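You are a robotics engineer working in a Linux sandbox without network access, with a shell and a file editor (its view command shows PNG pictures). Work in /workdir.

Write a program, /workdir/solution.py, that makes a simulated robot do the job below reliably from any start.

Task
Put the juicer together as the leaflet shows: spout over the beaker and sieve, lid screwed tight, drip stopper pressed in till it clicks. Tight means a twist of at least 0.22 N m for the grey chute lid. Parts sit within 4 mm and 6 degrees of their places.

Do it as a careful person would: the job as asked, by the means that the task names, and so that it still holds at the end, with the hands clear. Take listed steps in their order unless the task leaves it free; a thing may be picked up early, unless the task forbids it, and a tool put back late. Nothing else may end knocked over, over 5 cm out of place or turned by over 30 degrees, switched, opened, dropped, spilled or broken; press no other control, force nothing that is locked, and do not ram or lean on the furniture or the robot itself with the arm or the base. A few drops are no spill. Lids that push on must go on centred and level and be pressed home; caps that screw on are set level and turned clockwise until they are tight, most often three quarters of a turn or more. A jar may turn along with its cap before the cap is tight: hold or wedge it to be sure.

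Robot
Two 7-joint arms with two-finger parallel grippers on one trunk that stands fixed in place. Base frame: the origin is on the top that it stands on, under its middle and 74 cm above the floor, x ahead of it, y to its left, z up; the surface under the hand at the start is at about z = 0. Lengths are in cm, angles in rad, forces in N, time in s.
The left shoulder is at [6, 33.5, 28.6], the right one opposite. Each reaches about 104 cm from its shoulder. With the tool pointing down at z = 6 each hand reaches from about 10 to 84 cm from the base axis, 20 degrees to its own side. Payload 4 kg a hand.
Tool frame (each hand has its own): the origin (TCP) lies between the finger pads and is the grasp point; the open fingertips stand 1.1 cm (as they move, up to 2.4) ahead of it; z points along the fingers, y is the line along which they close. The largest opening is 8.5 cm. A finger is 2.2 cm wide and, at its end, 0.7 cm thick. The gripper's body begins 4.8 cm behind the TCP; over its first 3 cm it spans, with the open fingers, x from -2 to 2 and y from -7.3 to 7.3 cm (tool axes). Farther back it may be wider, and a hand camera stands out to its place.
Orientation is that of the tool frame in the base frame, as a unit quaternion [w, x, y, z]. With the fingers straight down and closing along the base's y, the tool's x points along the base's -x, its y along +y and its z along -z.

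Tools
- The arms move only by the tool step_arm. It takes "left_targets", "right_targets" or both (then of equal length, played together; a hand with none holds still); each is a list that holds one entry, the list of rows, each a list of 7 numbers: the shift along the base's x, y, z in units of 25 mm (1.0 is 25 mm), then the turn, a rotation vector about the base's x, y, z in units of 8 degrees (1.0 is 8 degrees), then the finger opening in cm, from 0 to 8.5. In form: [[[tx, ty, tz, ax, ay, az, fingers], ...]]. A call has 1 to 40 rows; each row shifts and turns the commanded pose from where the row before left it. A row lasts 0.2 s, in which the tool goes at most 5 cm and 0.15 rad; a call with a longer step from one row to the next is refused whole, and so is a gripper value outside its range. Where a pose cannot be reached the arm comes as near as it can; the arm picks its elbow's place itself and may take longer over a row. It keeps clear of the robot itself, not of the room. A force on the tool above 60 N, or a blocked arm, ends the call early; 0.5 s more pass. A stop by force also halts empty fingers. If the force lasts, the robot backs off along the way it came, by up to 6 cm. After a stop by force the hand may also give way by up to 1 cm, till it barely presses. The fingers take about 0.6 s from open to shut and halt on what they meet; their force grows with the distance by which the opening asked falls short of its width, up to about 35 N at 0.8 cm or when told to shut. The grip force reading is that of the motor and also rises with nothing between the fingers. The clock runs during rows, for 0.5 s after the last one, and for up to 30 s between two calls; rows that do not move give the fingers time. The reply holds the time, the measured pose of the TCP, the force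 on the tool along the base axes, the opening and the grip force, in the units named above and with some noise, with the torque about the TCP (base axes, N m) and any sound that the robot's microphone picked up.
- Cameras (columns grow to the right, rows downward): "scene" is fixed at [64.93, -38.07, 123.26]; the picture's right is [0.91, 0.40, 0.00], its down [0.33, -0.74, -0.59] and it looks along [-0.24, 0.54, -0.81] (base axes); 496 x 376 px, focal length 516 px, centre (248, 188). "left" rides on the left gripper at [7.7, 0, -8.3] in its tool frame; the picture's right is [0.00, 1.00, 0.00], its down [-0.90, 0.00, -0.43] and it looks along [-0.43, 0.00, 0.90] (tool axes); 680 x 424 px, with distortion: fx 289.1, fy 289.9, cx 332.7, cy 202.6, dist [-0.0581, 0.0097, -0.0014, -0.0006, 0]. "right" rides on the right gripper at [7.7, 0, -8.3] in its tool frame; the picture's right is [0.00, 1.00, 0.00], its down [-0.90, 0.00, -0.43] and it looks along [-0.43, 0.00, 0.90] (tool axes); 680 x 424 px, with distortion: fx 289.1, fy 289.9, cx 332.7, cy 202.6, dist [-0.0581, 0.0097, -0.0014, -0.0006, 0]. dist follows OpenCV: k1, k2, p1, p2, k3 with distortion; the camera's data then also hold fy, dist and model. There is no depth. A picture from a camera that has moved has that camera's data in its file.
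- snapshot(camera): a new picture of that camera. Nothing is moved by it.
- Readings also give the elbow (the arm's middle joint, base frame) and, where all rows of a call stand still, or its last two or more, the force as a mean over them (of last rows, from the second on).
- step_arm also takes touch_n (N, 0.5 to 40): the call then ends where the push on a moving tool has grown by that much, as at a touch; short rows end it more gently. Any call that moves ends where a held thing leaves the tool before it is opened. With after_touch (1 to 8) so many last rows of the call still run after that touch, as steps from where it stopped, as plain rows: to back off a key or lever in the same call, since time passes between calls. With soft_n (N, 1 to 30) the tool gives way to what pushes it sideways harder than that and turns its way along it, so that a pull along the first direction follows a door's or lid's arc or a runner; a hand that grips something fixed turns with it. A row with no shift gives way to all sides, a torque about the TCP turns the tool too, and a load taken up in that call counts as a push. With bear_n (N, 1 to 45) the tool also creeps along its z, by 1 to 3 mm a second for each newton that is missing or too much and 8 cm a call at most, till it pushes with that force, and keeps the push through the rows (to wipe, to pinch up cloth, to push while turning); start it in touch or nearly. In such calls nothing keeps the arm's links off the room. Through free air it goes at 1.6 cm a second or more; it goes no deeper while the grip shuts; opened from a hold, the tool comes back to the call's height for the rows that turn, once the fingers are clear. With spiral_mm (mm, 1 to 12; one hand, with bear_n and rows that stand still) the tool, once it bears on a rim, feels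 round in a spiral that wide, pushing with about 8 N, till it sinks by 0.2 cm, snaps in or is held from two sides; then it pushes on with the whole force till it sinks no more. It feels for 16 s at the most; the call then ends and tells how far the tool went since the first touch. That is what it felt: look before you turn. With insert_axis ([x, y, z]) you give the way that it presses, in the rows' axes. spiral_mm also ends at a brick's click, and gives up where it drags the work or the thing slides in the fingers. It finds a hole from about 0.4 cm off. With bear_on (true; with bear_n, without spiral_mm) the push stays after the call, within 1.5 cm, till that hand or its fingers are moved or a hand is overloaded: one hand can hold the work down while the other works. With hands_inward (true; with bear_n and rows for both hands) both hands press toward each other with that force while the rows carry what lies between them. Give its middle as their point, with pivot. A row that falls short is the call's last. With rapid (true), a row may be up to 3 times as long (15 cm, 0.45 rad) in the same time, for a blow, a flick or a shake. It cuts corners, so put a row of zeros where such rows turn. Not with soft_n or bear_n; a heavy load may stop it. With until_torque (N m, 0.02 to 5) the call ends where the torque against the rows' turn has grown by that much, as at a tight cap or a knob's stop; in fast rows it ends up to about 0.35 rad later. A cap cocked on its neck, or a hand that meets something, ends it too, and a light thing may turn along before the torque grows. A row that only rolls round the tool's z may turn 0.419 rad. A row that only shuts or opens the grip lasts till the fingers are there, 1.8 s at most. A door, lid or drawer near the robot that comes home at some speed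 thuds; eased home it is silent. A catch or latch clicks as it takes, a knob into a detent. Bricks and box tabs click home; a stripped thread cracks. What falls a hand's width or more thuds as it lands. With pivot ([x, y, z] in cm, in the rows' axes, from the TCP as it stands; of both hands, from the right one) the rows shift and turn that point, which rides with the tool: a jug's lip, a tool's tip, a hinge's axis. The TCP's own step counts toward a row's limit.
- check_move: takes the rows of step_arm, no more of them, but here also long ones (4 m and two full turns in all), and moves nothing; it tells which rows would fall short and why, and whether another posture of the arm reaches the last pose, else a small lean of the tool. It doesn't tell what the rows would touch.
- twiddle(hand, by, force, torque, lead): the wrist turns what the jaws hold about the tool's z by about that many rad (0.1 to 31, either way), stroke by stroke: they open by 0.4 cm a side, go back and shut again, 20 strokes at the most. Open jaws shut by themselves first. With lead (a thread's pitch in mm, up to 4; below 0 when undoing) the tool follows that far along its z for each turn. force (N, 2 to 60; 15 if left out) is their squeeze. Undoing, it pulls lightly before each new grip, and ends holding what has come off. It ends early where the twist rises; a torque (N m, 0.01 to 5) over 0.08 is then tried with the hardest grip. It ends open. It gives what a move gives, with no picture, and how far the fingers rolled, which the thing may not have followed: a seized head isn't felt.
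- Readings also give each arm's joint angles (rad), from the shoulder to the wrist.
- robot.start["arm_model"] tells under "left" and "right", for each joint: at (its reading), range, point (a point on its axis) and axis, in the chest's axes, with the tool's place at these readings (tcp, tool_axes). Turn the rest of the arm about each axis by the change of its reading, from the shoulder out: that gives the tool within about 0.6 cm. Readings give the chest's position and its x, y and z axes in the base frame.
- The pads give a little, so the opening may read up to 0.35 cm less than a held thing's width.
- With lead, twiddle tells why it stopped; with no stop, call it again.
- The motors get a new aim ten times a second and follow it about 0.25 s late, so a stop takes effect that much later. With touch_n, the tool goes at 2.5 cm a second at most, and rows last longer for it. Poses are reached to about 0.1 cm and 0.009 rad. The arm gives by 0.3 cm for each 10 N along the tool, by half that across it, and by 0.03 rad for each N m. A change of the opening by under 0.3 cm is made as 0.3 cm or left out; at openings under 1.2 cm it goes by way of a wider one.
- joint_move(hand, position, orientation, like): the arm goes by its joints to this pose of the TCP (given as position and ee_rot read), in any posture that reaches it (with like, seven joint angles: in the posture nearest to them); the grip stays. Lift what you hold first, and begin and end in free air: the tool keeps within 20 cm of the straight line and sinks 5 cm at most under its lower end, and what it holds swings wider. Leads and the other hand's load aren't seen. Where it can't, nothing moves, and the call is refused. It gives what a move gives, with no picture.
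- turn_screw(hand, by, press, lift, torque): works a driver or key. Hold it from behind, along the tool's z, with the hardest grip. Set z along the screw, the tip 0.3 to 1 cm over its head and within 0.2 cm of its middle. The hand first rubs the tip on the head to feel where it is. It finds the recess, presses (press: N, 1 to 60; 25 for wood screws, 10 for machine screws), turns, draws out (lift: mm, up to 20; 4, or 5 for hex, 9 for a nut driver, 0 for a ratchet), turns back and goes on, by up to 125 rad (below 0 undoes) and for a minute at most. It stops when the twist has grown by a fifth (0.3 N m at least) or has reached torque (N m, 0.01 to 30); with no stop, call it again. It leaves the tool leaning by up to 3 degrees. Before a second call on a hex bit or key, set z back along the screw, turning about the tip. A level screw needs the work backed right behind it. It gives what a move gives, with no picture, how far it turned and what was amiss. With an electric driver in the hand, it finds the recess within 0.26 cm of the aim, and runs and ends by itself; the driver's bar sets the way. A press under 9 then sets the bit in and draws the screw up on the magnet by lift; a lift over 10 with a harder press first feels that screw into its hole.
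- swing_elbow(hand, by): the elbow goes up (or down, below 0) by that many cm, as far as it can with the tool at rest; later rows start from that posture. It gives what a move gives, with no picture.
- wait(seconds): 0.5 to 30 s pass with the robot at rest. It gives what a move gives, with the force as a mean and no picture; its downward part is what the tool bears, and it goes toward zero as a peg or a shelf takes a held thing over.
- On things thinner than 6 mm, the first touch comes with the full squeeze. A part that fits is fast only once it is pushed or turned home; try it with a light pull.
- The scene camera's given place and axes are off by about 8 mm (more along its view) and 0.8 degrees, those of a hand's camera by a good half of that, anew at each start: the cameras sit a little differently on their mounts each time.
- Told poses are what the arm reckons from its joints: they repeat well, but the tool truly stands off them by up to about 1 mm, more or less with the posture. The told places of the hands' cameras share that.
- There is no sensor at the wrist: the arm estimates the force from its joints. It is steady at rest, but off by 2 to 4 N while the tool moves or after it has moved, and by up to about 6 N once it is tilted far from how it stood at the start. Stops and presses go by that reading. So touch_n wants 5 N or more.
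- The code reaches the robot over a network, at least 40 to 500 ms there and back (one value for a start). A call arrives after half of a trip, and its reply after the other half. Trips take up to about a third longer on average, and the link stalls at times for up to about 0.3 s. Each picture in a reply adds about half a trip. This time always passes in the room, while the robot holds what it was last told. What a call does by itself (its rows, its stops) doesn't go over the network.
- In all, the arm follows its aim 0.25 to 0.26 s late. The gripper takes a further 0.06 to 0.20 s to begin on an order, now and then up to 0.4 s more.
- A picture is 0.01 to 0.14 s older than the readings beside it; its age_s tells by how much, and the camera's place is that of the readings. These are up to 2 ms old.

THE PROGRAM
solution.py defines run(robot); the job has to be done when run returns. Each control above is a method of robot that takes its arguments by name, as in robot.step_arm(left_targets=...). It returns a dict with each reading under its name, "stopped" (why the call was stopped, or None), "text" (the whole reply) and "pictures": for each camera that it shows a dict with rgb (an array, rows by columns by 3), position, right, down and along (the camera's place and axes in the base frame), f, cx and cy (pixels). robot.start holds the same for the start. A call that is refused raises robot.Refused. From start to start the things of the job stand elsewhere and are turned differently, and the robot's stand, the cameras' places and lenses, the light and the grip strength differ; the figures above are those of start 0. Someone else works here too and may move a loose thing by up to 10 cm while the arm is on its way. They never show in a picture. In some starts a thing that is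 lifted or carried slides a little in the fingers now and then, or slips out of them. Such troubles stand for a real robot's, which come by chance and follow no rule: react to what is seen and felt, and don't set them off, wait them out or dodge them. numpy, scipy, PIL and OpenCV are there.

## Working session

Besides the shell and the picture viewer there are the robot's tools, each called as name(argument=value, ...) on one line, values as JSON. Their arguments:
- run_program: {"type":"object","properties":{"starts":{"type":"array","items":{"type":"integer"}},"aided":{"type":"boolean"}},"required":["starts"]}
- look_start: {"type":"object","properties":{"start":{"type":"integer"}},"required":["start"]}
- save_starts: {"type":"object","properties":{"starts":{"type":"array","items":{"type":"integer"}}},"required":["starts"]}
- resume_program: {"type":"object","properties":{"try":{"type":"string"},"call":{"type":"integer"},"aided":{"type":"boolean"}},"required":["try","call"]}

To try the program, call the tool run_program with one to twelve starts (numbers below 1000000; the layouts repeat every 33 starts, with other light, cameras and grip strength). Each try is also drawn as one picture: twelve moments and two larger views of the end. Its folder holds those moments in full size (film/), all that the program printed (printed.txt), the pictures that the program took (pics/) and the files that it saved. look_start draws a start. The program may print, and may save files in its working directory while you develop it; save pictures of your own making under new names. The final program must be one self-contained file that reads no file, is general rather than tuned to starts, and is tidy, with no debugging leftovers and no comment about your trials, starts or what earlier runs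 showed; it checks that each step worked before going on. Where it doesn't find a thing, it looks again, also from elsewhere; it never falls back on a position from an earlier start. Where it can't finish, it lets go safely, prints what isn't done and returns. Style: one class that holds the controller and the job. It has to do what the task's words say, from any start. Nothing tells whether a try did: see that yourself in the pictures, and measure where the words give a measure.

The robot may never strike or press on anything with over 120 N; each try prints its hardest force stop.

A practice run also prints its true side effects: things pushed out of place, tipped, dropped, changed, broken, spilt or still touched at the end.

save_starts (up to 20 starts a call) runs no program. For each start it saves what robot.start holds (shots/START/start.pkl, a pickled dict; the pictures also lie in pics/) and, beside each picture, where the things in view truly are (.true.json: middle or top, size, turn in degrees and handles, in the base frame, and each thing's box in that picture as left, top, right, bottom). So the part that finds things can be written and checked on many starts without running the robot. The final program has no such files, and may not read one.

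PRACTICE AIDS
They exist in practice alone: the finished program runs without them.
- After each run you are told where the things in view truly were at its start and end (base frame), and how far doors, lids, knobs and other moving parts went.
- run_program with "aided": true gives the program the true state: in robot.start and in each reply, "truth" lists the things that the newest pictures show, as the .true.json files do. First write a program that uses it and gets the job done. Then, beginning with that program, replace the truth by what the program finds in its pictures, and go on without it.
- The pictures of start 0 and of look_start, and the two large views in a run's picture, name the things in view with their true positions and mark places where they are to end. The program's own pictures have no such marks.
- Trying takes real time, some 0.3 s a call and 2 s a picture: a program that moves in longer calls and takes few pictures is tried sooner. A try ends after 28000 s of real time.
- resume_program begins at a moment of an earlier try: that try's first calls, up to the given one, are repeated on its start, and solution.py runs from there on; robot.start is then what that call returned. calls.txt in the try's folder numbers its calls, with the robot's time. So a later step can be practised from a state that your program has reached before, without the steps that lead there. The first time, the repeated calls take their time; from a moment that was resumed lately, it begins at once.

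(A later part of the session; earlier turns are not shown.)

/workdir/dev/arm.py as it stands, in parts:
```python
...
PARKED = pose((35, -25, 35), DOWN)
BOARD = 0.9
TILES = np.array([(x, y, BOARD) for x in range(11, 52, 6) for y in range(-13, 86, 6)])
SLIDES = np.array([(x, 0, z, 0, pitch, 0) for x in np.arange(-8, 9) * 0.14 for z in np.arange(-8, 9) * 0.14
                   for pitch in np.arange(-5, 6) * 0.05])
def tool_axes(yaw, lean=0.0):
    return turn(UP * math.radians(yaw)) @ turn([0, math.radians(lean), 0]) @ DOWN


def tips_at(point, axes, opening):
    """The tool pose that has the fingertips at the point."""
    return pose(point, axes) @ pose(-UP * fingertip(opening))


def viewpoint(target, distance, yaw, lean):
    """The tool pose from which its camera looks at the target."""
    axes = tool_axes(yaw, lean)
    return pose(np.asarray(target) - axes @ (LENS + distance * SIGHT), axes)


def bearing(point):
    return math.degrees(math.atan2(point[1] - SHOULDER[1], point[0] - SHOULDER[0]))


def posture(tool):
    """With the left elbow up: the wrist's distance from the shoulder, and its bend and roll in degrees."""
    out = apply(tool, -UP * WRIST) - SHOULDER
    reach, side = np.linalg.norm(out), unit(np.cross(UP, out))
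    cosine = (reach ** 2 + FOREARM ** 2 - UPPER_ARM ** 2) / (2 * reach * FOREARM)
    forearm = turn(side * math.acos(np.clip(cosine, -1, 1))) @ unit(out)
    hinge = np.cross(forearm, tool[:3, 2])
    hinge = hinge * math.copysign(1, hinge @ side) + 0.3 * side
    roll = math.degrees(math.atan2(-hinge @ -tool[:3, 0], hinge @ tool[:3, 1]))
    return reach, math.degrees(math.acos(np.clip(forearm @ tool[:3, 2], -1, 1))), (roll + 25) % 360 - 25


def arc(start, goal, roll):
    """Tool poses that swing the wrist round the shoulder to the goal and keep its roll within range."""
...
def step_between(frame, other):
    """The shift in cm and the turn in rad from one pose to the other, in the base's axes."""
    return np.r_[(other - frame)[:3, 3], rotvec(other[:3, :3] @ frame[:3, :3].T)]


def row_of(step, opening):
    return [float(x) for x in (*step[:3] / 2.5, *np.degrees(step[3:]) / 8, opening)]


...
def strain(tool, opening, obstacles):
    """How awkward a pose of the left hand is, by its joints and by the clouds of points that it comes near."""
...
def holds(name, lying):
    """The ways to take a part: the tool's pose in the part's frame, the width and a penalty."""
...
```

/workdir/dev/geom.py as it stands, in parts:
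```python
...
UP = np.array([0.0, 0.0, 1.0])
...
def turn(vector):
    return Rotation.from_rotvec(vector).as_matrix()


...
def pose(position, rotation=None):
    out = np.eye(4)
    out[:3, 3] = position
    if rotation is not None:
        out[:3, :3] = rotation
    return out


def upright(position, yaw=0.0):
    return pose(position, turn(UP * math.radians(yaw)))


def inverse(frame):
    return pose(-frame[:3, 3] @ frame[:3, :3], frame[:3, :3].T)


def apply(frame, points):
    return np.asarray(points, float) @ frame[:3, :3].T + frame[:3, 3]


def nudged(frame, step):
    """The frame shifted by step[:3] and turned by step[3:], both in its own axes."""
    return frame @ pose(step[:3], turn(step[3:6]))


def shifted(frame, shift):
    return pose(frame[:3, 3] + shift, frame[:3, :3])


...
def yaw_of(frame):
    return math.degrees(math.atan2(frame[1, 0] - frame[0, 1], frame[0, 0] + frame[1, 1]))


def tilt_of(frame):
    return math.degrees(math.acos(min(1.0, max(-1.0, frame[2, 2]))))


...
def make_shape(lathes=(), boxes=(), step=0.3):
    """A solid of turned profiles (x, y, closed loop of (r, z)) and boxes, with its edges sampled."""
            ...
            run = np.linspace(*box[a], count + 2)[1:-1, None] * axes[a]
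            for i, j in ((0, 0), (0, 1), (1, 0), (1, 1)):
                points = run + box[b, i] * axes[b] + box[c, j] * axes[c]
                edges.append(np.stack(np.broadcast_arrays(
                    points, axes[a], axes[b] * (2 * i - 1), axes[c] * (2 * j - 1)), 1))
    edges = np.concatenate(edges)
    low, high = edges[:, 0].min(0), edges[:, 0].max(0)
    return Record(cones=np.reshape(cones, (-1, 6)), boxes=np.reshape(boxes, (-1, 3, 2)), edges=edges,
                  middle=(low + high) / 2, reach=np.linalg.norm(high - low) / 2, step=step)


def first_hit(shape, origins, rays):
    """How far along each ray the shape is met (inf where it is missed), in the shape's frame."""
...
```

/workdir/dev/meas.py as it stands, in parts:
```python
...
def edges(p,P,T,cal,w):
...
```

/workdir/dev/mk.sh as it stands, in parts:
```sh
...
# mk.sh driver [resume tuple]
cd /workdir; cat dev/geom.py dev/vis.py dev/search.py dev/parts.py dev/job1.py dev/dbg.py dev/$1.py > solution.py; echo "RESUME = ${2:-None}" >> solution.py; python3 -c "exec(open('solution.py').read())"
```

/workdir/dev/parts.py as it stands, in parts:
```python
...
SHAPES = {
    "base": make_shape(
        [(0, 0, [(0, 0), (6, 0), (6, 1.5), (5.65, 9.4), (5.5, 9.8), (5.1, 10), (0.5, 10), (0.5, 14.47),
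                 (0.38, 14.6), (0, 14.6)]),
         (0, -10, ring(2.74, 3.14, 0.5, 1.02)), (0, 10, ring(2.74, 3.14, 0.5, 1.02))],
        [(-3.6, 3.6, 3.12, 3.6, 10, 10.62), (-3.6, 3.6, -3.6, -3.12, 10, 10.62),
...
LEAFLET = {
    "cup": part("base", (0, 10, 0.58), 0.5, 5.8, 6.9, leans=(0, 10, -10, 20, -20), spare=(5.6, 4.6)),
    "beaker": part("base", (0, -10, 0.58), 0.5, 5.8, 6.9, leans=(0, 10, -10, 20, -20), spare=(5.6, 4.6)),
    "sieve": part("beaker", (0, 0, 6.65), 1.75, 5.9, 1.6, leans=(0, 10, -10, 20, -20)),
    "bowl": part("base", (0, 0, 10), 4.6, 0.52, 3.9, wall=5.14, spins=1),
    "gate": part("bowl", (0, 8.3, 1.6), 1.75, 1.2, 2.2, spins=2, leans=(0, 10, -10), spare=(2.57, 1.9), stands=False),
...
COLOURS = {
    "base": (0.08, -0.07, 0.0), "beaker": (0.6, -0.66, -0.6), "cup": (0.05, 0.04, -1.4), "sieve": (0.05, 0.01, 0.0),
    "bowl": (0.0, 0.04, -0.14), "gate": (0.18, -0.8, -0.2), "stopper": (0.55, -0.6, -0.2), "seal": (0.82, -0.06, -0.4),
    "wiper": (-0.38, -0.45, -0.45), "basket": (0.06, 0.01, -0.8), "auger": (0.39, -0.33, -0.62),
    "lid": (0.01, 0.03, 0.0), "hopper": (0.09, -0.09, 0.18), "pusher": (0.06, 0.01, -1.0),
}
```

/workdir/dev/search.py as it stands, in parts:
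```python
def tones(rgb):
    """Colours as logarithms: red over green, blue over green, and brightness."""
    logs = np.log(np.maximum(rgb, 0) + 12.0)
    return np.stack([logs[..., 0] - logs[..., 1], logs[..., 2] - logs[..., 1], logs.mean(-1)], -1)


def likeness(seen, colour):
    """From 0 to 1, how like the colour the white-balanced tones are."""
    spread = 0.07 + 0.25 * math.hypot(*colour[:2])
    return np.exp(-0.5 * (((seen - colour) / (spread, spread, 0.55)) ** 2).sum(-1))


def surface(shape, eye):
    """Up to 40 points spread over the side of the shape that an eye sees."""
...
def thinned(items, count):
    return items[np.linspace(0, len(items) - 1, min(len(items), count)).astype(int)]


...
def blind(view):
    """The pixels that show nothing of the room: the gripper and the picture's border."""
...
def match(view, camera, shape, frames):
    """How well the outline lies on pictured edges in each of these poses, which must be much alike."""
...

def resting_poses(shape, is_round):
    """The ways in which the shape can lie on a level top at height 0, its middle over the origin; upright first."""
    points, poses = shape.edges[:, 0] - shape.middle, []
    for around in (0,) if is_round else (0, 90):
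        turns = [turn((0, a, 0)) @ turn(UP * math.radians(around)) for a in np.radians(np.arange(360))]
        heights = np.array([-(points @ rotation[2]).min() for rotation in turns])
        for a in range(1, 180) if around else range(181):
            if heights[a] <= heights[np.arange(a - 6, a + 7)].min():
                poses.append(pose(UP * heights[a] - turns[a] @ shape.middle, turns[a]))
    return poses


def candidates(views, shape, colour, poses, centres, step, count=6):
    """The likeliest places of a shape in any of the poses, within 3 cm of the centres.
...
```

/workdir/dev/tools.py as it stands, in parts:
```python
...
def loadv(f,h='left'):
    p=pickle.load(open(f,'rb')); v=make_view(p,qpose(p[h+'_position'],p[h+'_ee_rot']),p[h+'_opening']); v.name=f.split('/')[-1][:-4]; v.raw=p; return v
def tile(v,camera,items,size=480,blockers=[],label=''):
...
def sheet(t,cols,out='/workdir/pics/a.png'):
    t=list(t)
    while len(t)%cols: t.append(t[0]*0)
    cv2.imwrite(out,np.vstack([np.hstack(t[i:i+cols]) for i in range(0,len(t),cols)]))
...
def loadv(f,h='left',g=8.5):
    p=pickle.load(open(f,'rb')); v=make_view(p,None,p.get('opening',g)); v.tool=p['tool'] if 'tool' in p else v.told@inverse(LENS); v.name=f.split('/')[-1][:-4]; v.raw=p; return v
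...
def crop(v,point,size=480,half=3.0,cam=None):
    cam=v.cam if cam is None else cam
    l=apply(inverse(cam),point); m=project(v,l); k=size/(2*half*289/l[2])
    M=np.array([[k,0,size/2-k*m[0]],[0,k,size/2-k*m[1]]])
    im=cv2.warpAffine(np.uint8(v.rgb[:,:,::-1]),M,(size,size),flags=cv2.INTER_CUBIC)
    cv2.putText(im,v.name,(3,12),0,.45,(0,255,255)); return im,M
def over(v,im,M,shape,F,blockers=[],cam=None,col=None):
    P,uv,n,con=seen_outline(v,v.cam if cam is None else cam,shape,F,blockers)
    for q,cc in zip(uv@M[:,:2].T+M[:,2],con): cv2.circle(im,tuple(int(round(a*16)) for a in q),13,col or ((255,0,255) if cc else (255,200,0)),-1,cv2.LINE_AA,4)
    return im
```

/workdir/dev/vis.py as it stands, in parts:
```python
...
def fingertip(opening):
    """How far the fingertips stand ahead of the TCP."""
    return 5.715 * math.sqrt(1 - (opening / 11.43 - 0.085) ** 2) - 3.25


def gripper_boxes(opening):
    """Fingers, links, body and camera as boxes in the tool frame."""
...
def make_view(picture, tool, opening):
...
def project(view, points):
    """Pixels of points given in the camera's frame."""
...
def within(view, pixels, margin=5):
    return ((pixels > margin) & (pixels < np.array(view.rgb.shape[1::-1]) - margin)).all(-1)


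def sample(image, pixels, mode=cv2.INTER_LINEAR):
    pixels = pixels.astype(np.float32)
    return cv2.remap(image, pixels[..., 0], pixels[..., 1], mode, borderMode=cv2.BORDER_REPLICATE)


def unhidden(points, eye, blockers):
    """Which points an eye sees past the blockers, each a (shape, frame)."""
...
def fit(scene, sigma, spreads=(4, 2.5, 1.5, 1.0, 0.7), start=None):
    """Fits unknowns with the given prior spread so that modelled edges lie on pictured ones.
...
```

```bash
cd /workdir/dev; sed -i 's/math.atan2(-hinge @ -tool\[:3, 0\], hinge @ tool\[:3, 1\])/math.atan2(hinge @ tool[:3, 0], hinge @ tool[:3, 1])/' arm.py
python3 - <<'E'
s=open('geom.py').read()
s=s.replace("middle=(low + high) / 2, reach=np.linalg.norm(high - low) / 2, step=step)","middle=(low + high) / 2, reach=np.linalg.norm(high - low) / 2, top=high[2], step=step,\n                  is_round=not len(boxes))")
open('geom.py','w').write(s)
s=open('search.py').read()
s=s.replace('''def resting_poses(shape, is_round):
    """The ways in which the shape can lie on a level top at height 0, its middle over the origin; upright first."""
    points, poses = shape.edges[:, 0] - shape.middle, []
    for around in (0,) if is_round else (0, 90):''','''def overlap(one, other):
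    """Whether one (shape, frame) stands over the other."""
    for (shape, frame), (below, place) in ((one, other), (other, one)):
        back = inverse(place)
        points = apply(back, apply(frame, thinned(shape.edges[:, 0], 80)) + 40 * UP)
        if np.isfinite(first_hit(below, points, np.tile(-back[:3, 2], (len(points), 1)))).mean() > 0.25:
            return True
    return False


def standing_poses(shape):
    return [upright((0, 0, 0), yaw) for yaw in range(0, 1 if shape.is_round else 360, 24)]


def cocked_poses(shape):
    """The shape upright, and tilted about its middle to all sides."""
    tilts = [np.zeros(3)] + [apply(upright((0, 0, 0), yaw), (tilt, 0, 0))
                             for tilt, step in ((0.22, 60), (0.45, 36)) for yaw in range(0, 360, step)]
    return [pose(shape.middle, turn(tilt)) @ pose(-shape.middle) for tilt in tilts]


def resting_poses(shape):
    """The ways in which the shape can stand or lie on a level top at height 0, its middle over the origin."""
    points, poses = shape.edges[:, 0] - shape.middle, []
    for around in (0,) if shape.is_round else (0, 90):''')
s=s.replace('''                poses.append(pose(UP * heights[a] - turns[a] @ shape.middle, turns[a]))
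''','''                resting = pose(UP * heights[a] - turns[a] @ shape.middle, turns[a])
                yaws = (0,) if shape.is_round and a in (0, 180) else range(0, 360, 20)
                poses += [upright((0, 0, 0), yaw) @ resting for yaw in yaws]
''')
open('search.py','w').write(s)
E
cat > job2.py <<'E'


# ---------------------------------------------------------------- the job

class Setback(Exception):
    """A step went wrong and has to be begun again."""


class Job:
    """Finds the juicer's parts with the left hand's camera and puts them together in the leaflet's order."""

    def __init__(self, robot):
        self.robot = robot
        self.reading = robot.start
        self.jaws = {"left": 8.5, "right": 8.5}
        self.mount = np.zeros(6)                # how the left camera sits off its told place
        self.white = np.zeros(3)                # the middle tone of the room
        self.where, self.homes, self.last_seen = {}, {}, {}
        self.held = self.hold = None            # the part in the fingers, and how it was meant to be taken
        self.grip = self.known_grip = None      # its pose in the tool frame: now, and after its last slide
        self.clicked = False

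    # ------------------------------------------------------------ moving

    def tool(self, hand="left"):
        w, x, y, z = self.reading[hand + "_ee_rot"]
        return pose(self.reading[hand + "_position"], Rotation.from_quat([x, y, z, w]).as_matrix())

    def follow(self, path, hand="left", speed=4.0, jaws=None, rest=0, **options):
        """Moves through the poses at so many cm a row, then stands still for so many rows."""
        if jaws is not None:
            self.jaws[hand] = jaws
        steps = []
        for frame, following in zip([self.tool(hand)] + path, path):
            step = step_between(frame, following)
            count = math.ceil(max(0.1, np.linalg.norm(step[:3]) / speed, np.linalg.norm(step[3:]) / 0.145))
            steps += [step / count] * count
        rows = [row_of(step, self.jaws[hand]) for step in steps + [np.zeros(6)] * rest]
        for first in range(0, len(rows), 40):
            self.reading = self.robot.step_arm(**{hand + "_targets": [rows[first:first + 40]]}, **options)
            stopped = self.reading["stopped"] or ""
            self.clicked |= "snap" in self.reading["text"] or "click" in self.reading["text"]
            if self.held:
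                self.where[self.held] = self.tool() @ self.grip
                if "left the tool" in stopped or self.reading["left_opening"] < 0.5 * self.hold.width:
                    self.lose(self.held, "it slipped out of the fingers")
            if stopped and not options:
                raise Setback("the arm was stopped on its way")
            if stopped:
                return

    def lose(self, name, why):
        self.last_seen[name] = apply(self.where.pop(name), SHAPES[name].middle)
        self.held = None
        raise Setback(why)

    def rise(self, by, speed=2.0):
        self.follow([shifted(self.tool(), UP * by)], speed=speed)

    def set_jaws(self, opening):
        self.follow([], jaws=opening, rest=1)

    def obstacles(self, but=None):
        return [apply(frame, SHAPES[name].edges[::2, 0]) for name, frame in self.where.items() if name != but]

    def roll(self):
        return math.degrees(self.reading["left_joint angles"][6]) + 155

    def travel(self, goal, jaws=None):
        """Takes the left hand and its load to the goal, over whatever stands on the way."""
        path = arc(self.tool(), goal, self.roll())
        hand = make_shape(boxes=gripper_boxes(self.jaws["left"]), step=3.0).edges[:, 0]
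        if self.held:
            hand = np.vstack([hand, apply(self.grip, SHAPES[self.held].edges[::8, 0])])
        others = np.vstack([points[::3] for points in self.obstacles(self.held)] + [np.zeros((1, 3))])
        ground = BOARD + 9 * (len(self.where) < len(SHAPES))
        floors = []
        for frame in path:
            body = apply(frame, hand)
            near = np.linalg.norm(body[:, None, :2] - others[:, :2], axis=2) < 4.5
            tops = np.maximum(np.where(near, others[:, 2], 0).max(1), ground)
            floors.append(frame[2, 3] + max(0.0, (tops + 2 - body[:, 2]).max()))
        heights = np.minimum(np.maximum.accumulate(floors), np.maximum.accumulate(floors[::-1])[::-1])
        heights = np.maximum(heights, np.maximum(np.r_[heights[1:], 0], np.r_[0, heights[:-1]]))
        for frame, height in zip(path, heights):
            frame[2, 3] = height
        self.follow(path + [goal], jaws=jaws)
        if np.linalg.norm(step_between(self.tool(), goal) * (1, 1, 1, 10, 10, 10)) > 1.8:
            raise Setback("the arm fell short")

    def within_reach(self, *goals):
        path, roll = [self.tool()], self.roll()
        for goal in goals:
            path += arc(shifted(path[-1], UP * 6), shifted(goal, UP * 6), roll)[::-3][::-1] + [goal]
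            roll = posture(goal)[2]
        rows = [row_of(step_between(*pair), self.jaws["left"]) for pair in zip(path, path[1:])]
        try:
            return "fall short" not in self.robot.check_move(left_targets=[rows])["text"]
        except self.robot.Refused:
            return False

    # ------------------------------------------------------------ seeing

    def look(self):
        picture = self.robot.snapshot(camera="left")["pictures"]["left"]
        return make_view(picture, self.tool(), min(8.5, self.reading["left_opening"]))

    def look_from(self, tool):
        self.travel(tool, jaws=8.5)
        return self.look()

    def camera(self, view):
        return nudged(view.told, self.mount)

    def blockers(self, but):
        return [(SHAPES[name], frame) for name, frame in self.where.items() if name != but]

    def refine(self, views, name, frame, shift, rise, tilt, spin, spreads=(4, 2.5, 1.5, 1.0, 0.7)):
        """The thing's pose near this one that fits the views best, and the share of its outline found in each."""
        shape, others = SHAPES[name], self.blockers(name)
        middle = pose(apply(frame, shape.middle * UP))
        spin = 1e-4 if shape.is_round and abs(frame[2, 2]) > 0.9 else spin

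        def place(x):
            return nudged(middle, x) @ inverse(middle) @ frame

        x, shares = fit(lambda x: [(view, self.camera(view), shape, place(x), others) for view in views],
                        (shift, shift, rise, tilt, tilt, spin), spreads)
        return place(x), shares

    def colours_on(self, view, name, frame, points):
        """The tones at those of a thing's points that the view shows."""
        camera, points = self.camera(view), apply(frame, points)
        pixels = project(view, apply(inverse(camera), points))
        shown = within(view, pixels) & unhidden(points, camera[:3, 3], [(view.hand, view.tool)] + self.blockers(name))
        return tones(sample(view.smooth, pixels[None])[0][shown]) - self.white if shown.any() else np.zeros((0, 3))

    def evidence(self, views, name, frame, shares):
        """From 0 to 1, how well outline and colour bear out that the thing is there."""
        total, weight = 0.0, 0.1
        for view, share in zip(views, shares):
            points = surface(SHAPES[name], apply(inverse(frame), self.camera(view)[:3, 3]))
            alike = likeness(self.colours_on(view, name, frame, points), COLOURS[name])
            if len(alike):
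                total += len(alike) / len(points) * share * min(1.0, alike.mean() / 0.5)
                weight += len(alike) / len(points)
        return total / weight

    def guesses(self, views, name, poses, centres, tilt=0.02):
        """The likeliest poses of a thing, each with its evidence."""
        balanced = [(view, self.camera(view), tones(view.smooth) - self.white) for view in views]
        found = []
        for frame in candidates(balanced, SHAPES[name], COLOURS[name], poses, centres, 0.375):
            frame, shares = self.refine(views, name, frame, 1.0, 0.4, tilt, 0.2, (3, 2, 1.2))
            found.append((self.evidence(views, name, frame, shares), name, frame))
        return found

    def accept(self, guesses):
        """Believes the good guesses, the best first, unless their place on the board is taken."""
        for score, name, frame in sorted(guesses, key=lambda guess: -guess[0]):
            low = apply(frame, SHAPES[name].edges[:, 0])[:, 2].min() < BOARD + 0.5
            if score > 0.36 and name not in self.where and not (
                    low and any(overlap((SHAPES[name], frame), other) for other in self.blockers(name))):
                self.where[name] = frame
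                self.homes.setdefault(name, frame)

    def survey(self, attempt):
        """Pictures of the whole work top, from other places at each attempt."""
        ahead, yaw, lean = ((27, 180, 16), (36, -135, 10), (32, 135, 10))[attempt % 3]
        return [self.look_from(viewpoint((ahead, y, 0), 44, yaw, lean)) for y in (65, 35, 5)]

    def find_base(self, views):
        """Finds the base and, by the orange ring, its beaker side."""
        self.accept(self.guesses(views, "base", standing_poses(SHAPES["base"]), TILES, 1e-4))
        if "base" not in self.where:
            raise Setback("it is not to be seen")
        rim = [apply(upright((0, -10, 1.02), angle), (2.94, 0, 0)) for angle in range(0, 360, 10)]

        def orange(frame):
            seen = np.vstack([self.colours_on(view, "base", frame, rim) for view in views])
            return (seen[:, 0] - seen[:, 1]).sum() / (len(seen) + 10)

        self.where["base"] = max((self.where["base"] @ upright((0, 0, 0), yaw) for yaw in (0, 180)), key=orange)

    def calibrate(self):
        """Looks at the base from five sides, to learn both its pose and how the camera sits on the hand."""
        base = self.where["base"]
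        top = apply(base, (0, 0, 10))
        views = [self.look_from(viewpoint(top, distance, bearing(top) - roll, lean)) for distance, roll, lean in
                 ((25, 265, -5), (22, 185, -35), (32, 185, -5), (24, 115, -5), (24, 50, 30))]

        def place(x):
            return nudged(base, np.r_[x[6:9], 0, 0, x[9]])

        x, shares = fit(lambda x: [(view, nudged(view.told, x[:6]), SHAPES["base"], place(x), []) for view in views],
                        [0.4] * 3 + [0.01] * 3 + [1, 1, 1, 0.05], (8, 6, 4, 2.5, 1.5, 1, 0.7, 0.7))
        if shares.min() < 0.5:
            self.lose("base", "it does not look the same from all sides")
        self.mount, self.where["base"] = x[:6], place(x)

    def take_stock(self, attempt):
        self.follow([PARKED], "right")
        views = self.survey(attempt)
        self.white = np.median(np.vstack([tones(view.smooth)[~blind(view)] for view in views]), 0)
        self.where, self.homes = {}, {}
        self.find_base(views)
        self.calibrate()
        self.accept([guess for name in LEAFLET
                     for guess in self.guesses(views, name, standing_poses(SHAPES[name]), TILES, 1e-4)])

    def look_round(self, point):
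        """Pictures of a place from three sides."""
        views, others = [], self.obstacles()
        for roll in sorted((70, 160, 250), reverse=self.roll() > 160):
            tools = [viewpoint(point, distance, bearing(point) - roll, lean)
                     for distance in (30, 35, 41, 48) for lean in (0, 12)]
            clear = [tool for tool in tools if strain(shifted(tool, -3 * UP), 8.5, others) < 3]
            views += [self.look_from(tool) for tool in clear[:1]]
        return views

    def find(self, name, attempt):
        """Looks for a part, standing or fallen: round where it was last seen, on its seat, then everywhere."""
        shape, seat = SHAPES[name], self.seat(name)
        if name in self.last_seen:
            point = self.last_seen[name] * (1, 1, 0) + UP * BOARD
            over_seat = np.linalg.norm((point - seat[:3, 3])[:2]) < 7
            views = self.look_round(seat[:3, 3] if over_seat else point)
            near = TILES[np.linalg.norm(TILES - point, axis=1) < 15]
            found = self.guesses(views, name, resting_poses(shape), near)
            if over_seat:
                poses = [pose((0, 0, 0), seat[:3, :3]) @ frame for frame in cocked_poses(shape)]
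                levels = seat[:3, 3] + np.linspace(0, LEAFLET[name].entry + 0.5, 4)[:, None] * UP
                found += self.guesses(views, name, poses, levels, 0.12)
            self.accept(found)
        if name not in self.where:
            self.accept(self.guesses(self.survey(attempt), name, resting_poses(shape), TILES))
        if name not in self.where:
            raise Setback("it is not to be seen")

    def confirm(self, name, views):
        """Makes sure that the part still is where it was seen, and measures it from near by."""
        standing = tilt_of(self.where[name]) < 4
        frame, shares = self.refine(views, name, self.where[name], 1.0, 0.15, 1e-4 if standing else 0.04, 0.1)
        if shares.min() < 0.42 or self.evidence(views, name, frame, shares) < 0.36:
            self.lose(name, "it is no longer where it was")
        self.where[name] = frame

    def sense_grip(self, fresh=False):
        """Looks how the held part lies in the fingers now; unless freshly taken, it may have slid or swung."""
        view, name = self.look(), self.held
        shape, camera, others = SHAPES[name], self.camera(view), self.blockers(name)
        pads = pose(UP * (fingertip(self.hold.width) - 0.8))
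        curve = np.array([0, 0, 0, 0, 0, 1 / self.known_grip[1, 3] if LEAFLET[name].wall else 0])

        def grip(x):
            return nudged(pads, x + x[0] * curve) @ inverse(pads) @ self.known_grip

        def scene(x):
            return [(view, camera, shape, view.tool @ grip(x), others)]

        best, (share,) = fit(scene, (0.1, 0.08, 0.04, 0.005, 0.007, 0.01))
        moved, start = fresh, best
        if not fresh:
            scores = match(view, camera, shape, view.tool @ np.array([grip(x) for x in SLIDES]))
            for pitch, margin in ((0.007, 0.09), (0.1, 0.15)):
                rough = SLIDES[np.argmax(scores * (np.abs(SLIDES[:, 4]) < 3 * pitch))]
                fits = [fit(scene, (0.5, 0.1, 0.5, 0.015, pitch, 0.02), start=x) for x in (start, rough)]
                slid, (better,) = max(fits, key=lambda result: result[1])
                if better > share + margin:
                    best, share, moved = slid, better, True
        self.grip = grip(best)
        self.where[name] = view.tool @ self.grip
        if moved:
            self.known_grip = self.grip
        return view

    def seat(self, name):
        return self.where[LEAFLET[name].host] @ pose(LEAFLET[name].seat)

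    def above_seat(self, name):
        return (self.where[name] - self.seat(name))[2, 3]

    def is_seated(self, name, play):
        error = inverse(self.seat(name)) @ self.where[name]
        period = 360 / LEAFLET[name].spins
        twist = 0 if SHAPES[name].is_round else (yaw_of(error) + period / 2) % period - period / 2
        return np.linalg.norm(error[:2, 3]) < 0.45 and error[2, 3] < play and max(tilt_of(error), abs(twist)) < 5.5

    def check(self, name, tool, play):
        """Looks from this pose whether the part is on its seat, or at most so far above it."""
        if np.linalg.norm(step_between(self.tool(), tool)) > 2:
            self.travel(tool)
        views, expected = [self.look()], shifted(self.where[name], -UP * self.above_seat(name))
        frame, (share,) = self.refine(views, name, expected, 0.3, 0.15, 0.02, 0.05)
        loose, (better,) = self.refine(views, name, self.where[name], 0.5, 0.5, 0.12, 0.1)
        self.where[name] = loose if better > share + 0.1 else frame
        if max(share, better) < 0.45:
            self.lose(name, "it is not on its seat")
        if not self.is_seated(name, play):
            raise Setback("it does not sit right")
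        error = inverse(self.seat(name)) @ self.where[name]
        self.where[name] = self.seat(name) @ upright(error[:3, 3] * (0.5, 0.5, 0), yaw_of(error))

    # ------------------------------------------------------------ handling

    def plan(self, name, target):
        """The easiest way to bring the part to the target: its pose and the target's, as spun, and the hold."""
        others, lying = self.obstacles(name), tilt_of(self.where[name]) > 6
        spins = [upright((0, 0, 0), yaw) for yaw in np.arange(LEAFLET[name].spins) * 360 / LEAFLET[name].spins]

        def easiest(frame, hold, opening):
            tools = [frame @ spin @ hold.tool for spin in spins]
            costs = [strain(tool, opening, others) + (tool[2, 1] / 0.15) ** 2
                     if abs(tool[2, 1]) < 0.4 and tool[2, 2] < -0.3 else np.inf for tool in tools]
            return min(costs), frame @ spins[np.argmin(costs)]

        plans = []
        for hold in holds(name, lying):
            take, start = easiest(self.where[name], hold, hold.gap)
            if take < 60:
                put, end = easiest(target, hold, hold.width + 0.8)
                plans.append((take + put + hold.penalty, start, end, hold))
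        for cost, start, end, hold in sorted(plans, key=lambda entry: entry[0])[:12]:
            if cost < 80 and (not lying or self.within_reach(start @ hold.tool, end @ hold.tool)):
                return start, end, hold
        raise Setback("the hand cannot get at it")

    def fetch(self, name, hold):
        """Looks at the part twice on the way down, takes it and lifts it."""
        self.travel(shifted(self.where[name] @ hold.tool, UP * 11), jaws=hold.gap)
        views = [self.look()]
        self.confirm(name, views)
        tips = apply(self.where[name] @ hold.tool, [(x, 0, fingertip(hold.width)) for x in (-1.1, 1.1)])
        clear = apply(self.where[name], SHAPES[name].edges[:, 0])[:, 2].max() - tips[:, 2].min() + 1
        self.follow([shifted(self.where[name] @ hold.tool, UP * clear)], speed=2.5)
        views.append(self.look())
        self.confirm(name, views)
        taking = self.where[name] @ hold.tool
        self.follow([shifted(taking, UP * (clear - 0.3)), taking], speed=0.5, touch_n=8)
        if (self.tool() - taking)[2, 3] > 0.4:
            self.lose(name, "something is in the way of the fingers")
        self.set_jaws(hold.width - 0.6 if name == "seal" else 0)
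        if abs(self.reading["left_opening"] - hold.width + (0.5 if name == "seal" else 0.1)) > 0.45:
            self.lose(name, "the fingers missed it")
        self.held, self.hold = name, hold
        self.grip = self.known_grip = inverse(self.tool()) @ self.where[name]
        self.grip[1, 3] = inverse(hold.tool)[1, 3]
        if name != "seal":
            self.sense_grip(fresh=True)
        self.rise(3, speed=1)

    def carrying(self, frame, height):
        """The tool pose that has the held part so far above this pose."""
        return shifted(frame, UP * height) @ inverse(self.grip)

    def insert(self, name, spin):
        """Lines the held part up over its seat by eye and lowers it, feeling round for the way in if it must."""
        step, seat = LEAFLET[name], self.seat(name) @ spin
        hover = step.entry + 0.9
        self.travel(self.carrying(seat, 4.4 if name == "seal" else hover))
        if name == "seal":
            # It squashes in a firm grip, so it gets one only when it is round the shaft.
            self.follow([self.carrying(seat, hover)], speed=0.4, touch_n=7)
            self.set_jaws(0)
        self.clicked = False
        for _ in range(6):
            view = self.sense_grip()
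            host, (share,) = self.refine([view], step.host, self.where[step.host], 0.1, 0.01, 0.001,
                                         0.01 if step.host == "bowl" else 0.001, (2.5, 1.5, 1, 0.7))
            seat = (host if share > 0.45 else self.where[step.host]) @ pose(step.seat) @ spin
            error = step_between(self.tool(), self.carrying(seat, hover))
            if np.linalg.norm(error[:3]) > 0.35 or np.linalg.norm(error[3:]) > 0.03:
                self.follow([self.carrying(seat, hover)], speed=0.5, touch_n=7)
                continue
            self.follow([self.carrying(seat, hover), self.carrying(seat, -0.4)], speed=0.3, touch_n=7)
            if self.above_seat(name) > step.play:
                self.follow([], rest=2, bear_n=15 if name == "seal" else 10, spiral_mm=3, insert_axis=[0, 0, -1])
            self.sense_grip()
            if self.above_seat(name) <= step.play:
                return
            self.follow([self.carrying(seat, hover)], speed=1.5)
        raise Setback("it does not go in")

    def release(self):
        self.held = None
        self.set_jaws(min(8.5, max(1.4, self.reading["left_opening"] + 0.8)))

    def put_back(self, home):
        """Stands the held part down where it stood at first."""
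        self.travel(self.carrying(home, 3))
        self.sense_grip()
        self.follow([self.carrying(home, 2), self.carrying(home, -0.5)], speed=0.3, touch_n=6)
        self.where[self.held] = home
        self.release()
        self.rise(7)

    def press_seal(self):
        """Presses the seal down with a fingertip on either side of the hub."""
        home = tips_at(apply(self.seat("seal"), UP * SHAPES["seal"].top), self.tool()[:3, :3], 2.3)
        self.follow([shifted(home, UP * 4)], jaws=2.3, rest=3)
        self.follow([shifted(home, UP * 1.5), shifted(home, -UP * 0.3)], speed=0.4, touch_n=6)
        self.follow([], rest=5, bear_n=45)
        self.rise(7)

    def press_stopper(self):
        """The left hand holds the bowl down by its far wall, lest it tip, while the right one presses."""
        bowl = self.where["bowl"]
        far = bowl @ upright((0, 0, 0), -20)
        pinch = far @ tips_at((0, LEAFLET["bowl"].wall, 4.6), tool_axes(180), 0.5)
        home = bowl @ tips_at(LEAFLET["stopper"].seat + UP * SHAPES["stopper"].top, tool_axes(70), 0)
        aside = shifted(home, bowl[:3, :3] @ (4, -18, 12))
        self.travel(shifted(pinch, UP * 3), jaws=1.6)
        self.follow([pinch], speed=0.5, touch_n=8)
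        self.set_jaws(0)
        if self.reading["left_opening"] < 0.25:
            raise Setback("the fingers missed the bowl's wall")
        self.follow([], rest=4, bear_n=18, bear_on=True)
        try:
            self.follow([aside, shifted(home, UP * 3)], "right", jaws=0)
            self.follow([shifted(home, -UP * 0.3)], "right", speed=0.3, touch_n=6)
            for force in (20, 33, 45):
                if not self.clicked:
                    self.follow([], "right", rest=6, bear_n=force)
            if not self.clicked:
                self.follow([shifted(self.tool("right"), -UP * 1.6)], "right", speed=0.15, rest=4)
        finally:
            self.follow([shifted(home, UP * 4), aside, PARKED], "right")
        self.set_jaws(1.6)
        self.rise(4)
        if not self.clicked:
            raise Setback("it does not click")

    def screw_lid(self, taking):
        """Turns the lid clockwise by its chute until the twist is well above what counts as tight."""
        self.follow([taking], speed=1, jaws=LEAFLET["lid"].width + 1.6, touch_n=8)
        self.reading = self.robot.twiddle(hand="left", by=12, force=30, torque=0.32, lead=4)
        self.jaws["left"] = self.reading["left_opening"]
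        tight = "torque asked for" in (self.reading["stopped"] or "")
        self.rise(7)
        if not tight:
            raise Setback("it is not tight")

    # ------------------------------------------------------------ the steps

    def put_on(self, name, attempt):
        step = LEAFLET[name]
        if name not in self.where:
            self.find(name, attempt)
        if step.stands and tilt_of(self.where[name]) > 6:
            self.where[name], home, hold = self.plan(name, self.homes[name])
            self.fetch(name, hold)
            self.put_back(home)
        self.where[name], end, hold = self.plan(name, self.seat(name))
        if not self.is_seated(name, step.play):
            self.fetch(name, hold)
            self.insert(name, inverse(self.seat(name)) @ end)
            self.release()
            self.rise(7)
        above = shifted(end @ hold.tool, UP * 7)
        self.check(name, above, step.play + 0.3)
        if name == "seal":
            self.press_seal()
        elif name == "stopper" and not self.clicked:
            self.press_stopper()
        elif name == "lid":
            self.screw_lid(shifted(end @ hold.tool, UP * 0.45))
        else:
            return
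        self.check(name, above, 0.35)

    def clear_hand(self):
        """Gets the left hand empty and up out of the way."""
        if self.held:
            self.rise(3)
            home, others = self.homes[self.held], self.obstacles(self.held)
            spins = np.arange(LEAFLET[self.held].spins) * 360 / LEAFLET[self.held].spins
            self.put_back(min((home @ upright((0, 0, 0), yaw) for yaw in spins),
                              key=lambda frame: strain(self.carrying(frame, 0), self.hold.gap, others)))
        else:
            self.set_jaws(min(8.5, max(self.jaws["left"], self.reading["left_opening"] + 0.8, 1.4)))
            self.rise(min(8.0, max(0.0, 36 - self.tool()[2, 3])))

    def persist(self, what, action, attempts):
        """Tries a step until it works, and tells whether it did."""
        for attempt in range(attempts):
            try:
                if attempt:
                    self.clear_hand()
                action(attempt)
                return True
            except (Setback, self.robot.Refused) as why:
                print(f"{what}: {why}")
        return False

    def run(self):
        left = list(LEAFLET)
        if self.persist("base", self.take_stock, 4):
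            while left and self.persist(left[0], lambda attempt: self.put_on(left[0], attempt), 7):
                print(f"{left.pop(0)}: in place")
        self.persist("hands", lambda _: self.clear_hand(), 3)
        print("Not done: " + ", ".join(left) if left else "The juicer is put together.")


def run(robot):
    Job(robot).run()
E
cat > /tmp/det2.py <<'E'
exec(open('/workdir/dev/tools.py').read())
for f in ('search','arm','job2'): exec(open(f'/workdir/dev/{f}.py').read())
import time
for r in sys.argv[1:]:
    V=[loadv('runs/'+r+'/v%03d.pkl'%n) for n in (3,5,7)]
    W=V[0].state['where']; mount=loadv('runs/'+r+'/v019.pkl').state['mount']
    j=Job(Record(start={}))
    j.white=np.median(np.vstack([tones(v.smooth)[~blind(v)] for v in V]),0)
    t=time.time(); G=j.guesses(V,'base',standing_poses(SHAPES['base']),TILES,1e-4); print(r,'base',[(round(g[0],2),round(np.linalg.norm((g[2]-W['base'])[:3,3]),1)) for g in G]); j.guesses=lambda *a:G
    j.find_base(V); del j.guesses
    print(' base',j.where['base'][:3,3],yaw_of(j.where['base']),time.time()-t)
    j.mount=mount; j.where['base']=loadv('runs/'+r+'/v019.pkl').state['where']['base']
    A=[]
    for n in LEAFLET:
        G=j.guesses(V,n,standing_poses(SHAPES[n]),TILES,1e-4); A+=G
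        print(' %-8s'%n,' '.join('%s%.2f'%('*'*int(np.linalg.norm((g[2]-W[n])[:3,3])<1),g[0]) for g in G))
    j.accept(A)
    print(' errors',{n:round(np.linalg.norm((j.where[n]-W[n])[:3,3]),2) if n in j.where else None for n in LEAFLET},time.time()-t)
E
cd /workdir; (OMP_NUM_THREADS=1 python3 /tmp/det2.py 016_start101 016_start102 016_start103 016_start104 > /tmp/d1.txt 2>&1 &  OMP_NUM_THREADS=1 python3 /tmp/det2.py 016_start105 016_start106 016_start107 016_start108 > /tmp/d2.txt 2>&1; wait); sed 's/np.float64//g' /tmp/d1.txt | head -34;  sed 's/np.float64//g' /tmp/d1.txt /tmp/d2.txt | grep "errors\|cup  \|base \[\|pusher  "
```

```text
016_start101 base [((0.57), (1.0)), ((0.55), (0.9)), ((0.42), (1.0)), ((0.32), (2.5)), ((0.28), (2.2)), ((0.28), (2.7))]
 base [23.916 35.426  0.102] 0.2349943819273652 29.662272930145264
 cup      0.39 0.34 *0.22 0.21 0.16 0.13
 beaker   *0.50 0.13 0.06 0.07 0.07 0.01
 sieve    *0.80 0.42 0.40 0.40 0.35 0.35
 bowl     *0.73 *0.59 *0.48 *0.50 *0.36 0.26
 gate     *0.58 *0.59 *0.54 *0.49 0.09 0.15
 stopper  *0.80 0.42 0.41 0.31 0.07 0.20
 seal     *0.86 *0.39 0.05 0.08
 wiper    *0.74 0.03 0.11 0.09 0.05 0.11
 basket   *0.80 0.36 0.26 0.18 0.23 0.28
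 auger    *0.72 0.11 0.27 0.11 0.14 0.05
 lid      *0.69 0.36 0.07 0.29 0.12 0.14
 hopper   *0.80 0.10 0.34 0.18 0.35 0.16
 pusher   *0.74 0.41 0.28 0.23 0.13 0.17
 errors {'cup': None, 'beaker': (0.23), 'sieve': (0.19), 'bowl': (0.18), 'gate': (0.13), 'stopper': (0.14), 'seal': (0.19), 'wiper': (0.14), 'basket': (0.2), 'auger': (0.15), 'lid': (0.11), 'hopper': (0.15), 'pusher': (0.14)} 74.2819836139679
016_start102 base [((0.68), (0.9)), ((0.63), (0.9)), ((0.55), (0.9)), ((0.32), (2.3)), ((0.31), (3.5)), ((0.28), (10.1))]
 base [23.113 35.427  0.253] -0.35586731405371536 29.519588947296143
 cup      0.41 0.31 *0.20 0.24 0.17 0.14
 beaker   *0.42 0.08 0.15 0.06 0.08 0.05
 sieve    *0.74 0.38 0.44 0.50 0.39 0.39
 bowl     *0.73 *0.59 *0.36 *0.50 *0.41 0.10
 gate     *0.58 *0.55 *0.55 *0.46 0.14 0.16
 stopper  *0.68 0.40 0.38 0.36 0.07 0.19
 seal     *0.76 *0.38 0.03 0.09
 wiper    *0.71 0.09 0.02 0.12 0.06 0.12
 basket   *0.78 0.40 0.18 0.26 0.25 0.13
 auger    *0.76 0.26 0.12 0.13 0.05 0.15
 lid      *0.74 0.41 0.38 0.08 0.34 0.11
 hopper   *0.78 0.08 0.34 0.20 0.36 0.17
 pusher   *0.73 0.43 0.30 0.29 0.22 0.37
 errors {'cup': None, 'beaker': (0.18), 'sieve': (0.15), 'bowl': (0.21), 'gate': (0.04), 'stopper': (0.08), 'seal': (0.14), 'wiper': (0.09), 'basket': (0.18), 'auger': (0.18), 'lid': (0.09), 'hopper': (0.1), 'pusher': (0.18)} 73.55821585655212
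016_start103 base [((0.66), (0.5)), ((0.66), (0.5)), ((0.52), (0.4)), ((0.32), (2.4)), ((0.3), (3.4)), ((0.29), (3.3))]
 base [23.209 34.909  0.569] -0.11660653902336479 29.446241855621338
016_start101 base [((0.57), (1.0)), ((0.55), (0.9)), ((0.42), (1.0)), ((0.32), (2.5)), ((0.28), (2.2)), ((0.28), (2.7))]
 base [23.916 35.426  0.102] 0.2349943819273652 29.662272930145264
 cup      0.39 0.34 *0.22 0.21 0.16 0.13
 pusher   *0.74 0.41 0.28 0.23 0.13 0.17
 errors {'cup': None, 'beaker': (0.23), 'sieve': (0.19), 'bowl': (0.18), 'gate': (0.13), 'stopper': (0.14), 'seal': (0.19), 'wiper': (0.14), 'basket': (0.2), 'auger': (0.15), 'lid': (0.11), 'hopper': (0.15), 'pusher': (0.14)} 74.2819836139679
016_start102 base [((0.68), (0.9)), ((0.63), (0.9)), ((0.55), (0.9)), ((0.32), (2.3)), ((0.31), (3.5)), ((0.28), (10.1))]
 base [23.113 35.427  0.253] -0.35586731405371536 29.519588947296143
 cup      0.41 0.31 *0.20 0.24 0.17 0.14
 pusher   *0.73 0.43 0.30 0.29 0.22 0.37
 errors {'cup': None, 'beaker': (0.18), 'sieve': (0.15), 'bowl': (0.21), 'gate': (0.04), 'stopper': (0.08), 'seal': (0.14), 'wiper': (0.09), 'basket': (0.18), 'auger': (0.18), 'lid': (0.09), 'hopper': (0.1), 'pusher': (0.18)} 73.55821585655212
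016_start103 base [((0.66), (0.5)), ((0.66), (0.5)), ((0.52), (0.4)), ((0.32), (2.4)), ((0.3), (3.4)), ((0.29), (3.3))]
 base [23.209 34.909  0.569] -0.11660653902336479 29.446241855621338
 cup      0.43 *0.20 0.15 0.14 0.12 0.08
 pusher   *0.77 0.30 0.43 0.29 0.22 0.23
 errors {'cup': (51.05), 'beaker': (0.1), 'sieve': (0.12), 'bowl': (0.1), 'gate': (0.14), 'stopper': (0.11), 'seal': (0.17), 'wiper': (0.24), 'basket': (0.11), 'auger': (0.19), 'lid': (0.25), 'hopper': (0.18), 'pusher': (0.23)} 72.86943912506104
016_start104 base [((0.66), (0.3)), ((0.66), (0.3)), ((0.53), (0.3)), ((0.31), (2.4)), ((0.28), (2.4)), ((0.27), (2.4))]
 base [23.232 35.004  0.727] -0.26436352885270115 29.858895540237427
 cup      0.29 0.32 *0.19 0.24 0.11 0.13
 pusher   *0.70 0.43 0.25 0.21 0.17 0.20
 errors {'cup': None, 'beaker': (0.13), 'sieve': (0.1), 'bowl': (0.14), 'gate': (0.1), 'stopper': (0.09), 'seal': (0.12), 'wiper': (0.14), 'basket': (0.1), 'auger': (0.08), 'lid': (0.14), 'hopper': (0.15), 'pusher': (0.12)} 74.61754870414734
016_start105 base [((0.67), (0.6)), ((0.67), (0.6)), ((0.54), (0.6)), ((0.29), (2.4)), ((0.25), (3.7)), ((0.26), (2.5))]
 base [23.189 34.805  0.401] -0.04638724314633749 28.792656898498535
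 cup      0.37 *0.25 0.36 0.26 0.14 0.12
 pusher   *0.71 0.28 0.38 0.22 0.17 0.16
 errors {'cup': None, 'beaker': (0.24), 'sieve': (0.24), 'bowl': (0.28), 'gate': (0.17), 'stopper': (0.15), 'seal': (0.24), 'wiper': (0.13), 'basket': (0.18), 'auger': (0.25), 'lid': (0.16), 'hopper': (0.69), 'pusher': (0.08)} 72.2041425704956
016_start106 base [((0.63), (0.5)), ((0.63), (0.5)), ((0.49), (0.5)), ((0.32), (2.4)), ((0.32), (2.2)), ((0.3), (2.5))]
 base [23.828 35.429  0.85 ] 0.28772954427938213 28.78484296798706
 cup      0.40 0.36 *0.23 0.27 0.13 0.13
 pusher   *0.77 0.28 0.41 0.20 0.15 0.03
 errors {'cup': None, 'beaker': (0.21), 'sieve': (0.22), 'bowl': (0.22), 'gate': (0.08), 'stopper': (0.16), 'seal': (0.21), 'wiper': (0.13), 'basket': (0.2), 'auger': (0.25), 'lid': (0.11), 'hopper': (0.13), 'pusher': (0.04)} 72.19592022895813
016_start107 base [((0.66), (0.8)), ((0.66), (0.8)), ((0.53), (0.8)), ((0.31), (2.4)), ((0.37), (2.2)), ((0.28), (2.5))]
 base [23.211 35.546  1.412] -0.20612395826427468 29.518211841583252
 cup      0.37 *0.31 0.34 0.24 0.08 0.09
 pusher   *0.73 0.27 0.38 0.22 0.27 0.15
 errors {'cup': None, 'beaker': (0.2), 'sieve': (0.17), 'bowl': (0.18), 'gate': (0.05), 'stopper': (0.06), 'seal': (0.17), 'wiper': (0.1), 'basket': (0.16), 'auger': (0.16), 'lid': (0.11), 'hopper': (0.12), 'pusher': (0.04)} 72.86239075660706
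016_start108 base [((0.54), (0.5)), ((0.54), (0.5)), ((0.4), (0.4)), ((0.28), (2.5)), ((0.24), (12.6)), ((0.28), (3.5))]
 base [23.163 35.309  0.71 ] -0.19737653527581617 29.38305926322937
 cup      0.38 *0.24 0.32 0.25 0.09 0.13
 pusher   *0.71 0.28 0.37 0.22 0.29 0.33
 errors {'cup': (51.18), 'beaker': None, 'sieve': (0.19), 'bowl': (0.2), 'gate': (0.12), 'stopper': (0.1), 'seal': (0.19), 'wiper': (0.1), 'basket': (0.21), 'auger': (0.2), 'lid': (0.15), 'hopper': (0.1), 'pusher': (0.14)} 75.32009530067444
```

```bash
cd /workdir; cat > /tmp/t.py <<'E'
exec(open('/workdir/dev/tools.py').read())
for f in ('search','arm','job2'): exec(open(f'/workdir/dev/{f}.py').read())
T=[]
for r in ('016_start104','016_start108'):
    V=[loadv('runs/'+r+'/v%03d.pkl'%n) for n in (3,5,7)]
    W=V[0].state['where']; mount=loadv('runs/'+r+'/v019.pkl').state['mount']
    j=Job(Record(start={})); j.mount=mount
    j.white=np.median(np.vstack([tones(v.smooth)[~blind(v)] for v in V]),0)
    for n,vs in (('cup',V[:2]),('beaker',V[1:])):
        F,sh=j.refine(V,n,W[n],1,.4,1e-4,1e-4,(3,2,1.2)); print(r,n,sh)
        for v in vs:
            im,M=crop(v,apply(F,(0,0,4.2)),330,7,j.camera(v)); im=np.uint8(255*(im/255.)**0.6); T.append(over(v,im,M,SHAPES[n],F,cam=j.camera(v)))
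            c=j.colours_on(v,n,F,surface(SHAPES[n],apply(inverse(F),j.camera(v)[:3,3]))); print(np.percentile(c,[15,50,85],axis=0).T.round(2).tolist(), likeness(c,COLOURS[n]).mean().round(2))
sheet(T,4)
E
python3 /tmp/t.py
```

```text
016_start104 cup [0.477 0.341 0.47 ]
[[-0.05, 0.04, 0.1], [-0.07, 0.11, 0.2], [-2.15, -1.45, -0.51]] 0.26
[[-0.04, 0.04, 0.12], [-0.09, 0.09, 0.16], [-1.83, -1.03, -0.33]] 0.22
016_start104 beaker [0.627 0.583 0.619]
[[0.39, 0.73, 0.79], [-1.39, -1.19, -0.32], [-1.11, -0.82, -0.21]] 0.23
[[0.39, 0.72, 0.8], [-0.83, -0.68, -0.32], [-1.08, -0.82, -0.29]] 0.53
016_start108 cup [0.4   0.419 0.492]
[[-0.01, 0.03, 0.12], [-0.12, 0.07, 0.14], [-2.2, -1.46, -0.53]] 0.32
[[-0.0, 0.04, 0.13], [-0.14, 0.08, 0.13], [-2.0, -1.37, -0.5]] 0.32
016_start108 beaker [0.253 0.586 0.58 ]
[[0.4, 0.76, 0.83], [-1.33, -1.08, -0.34], [-1.23, -1.01, -0.35]] 0.24
[[0.38, 0.74, 0.79], [-0.96, -0.75, -0.32], [-1.07, -0.8, -0.19]] 0.46
```

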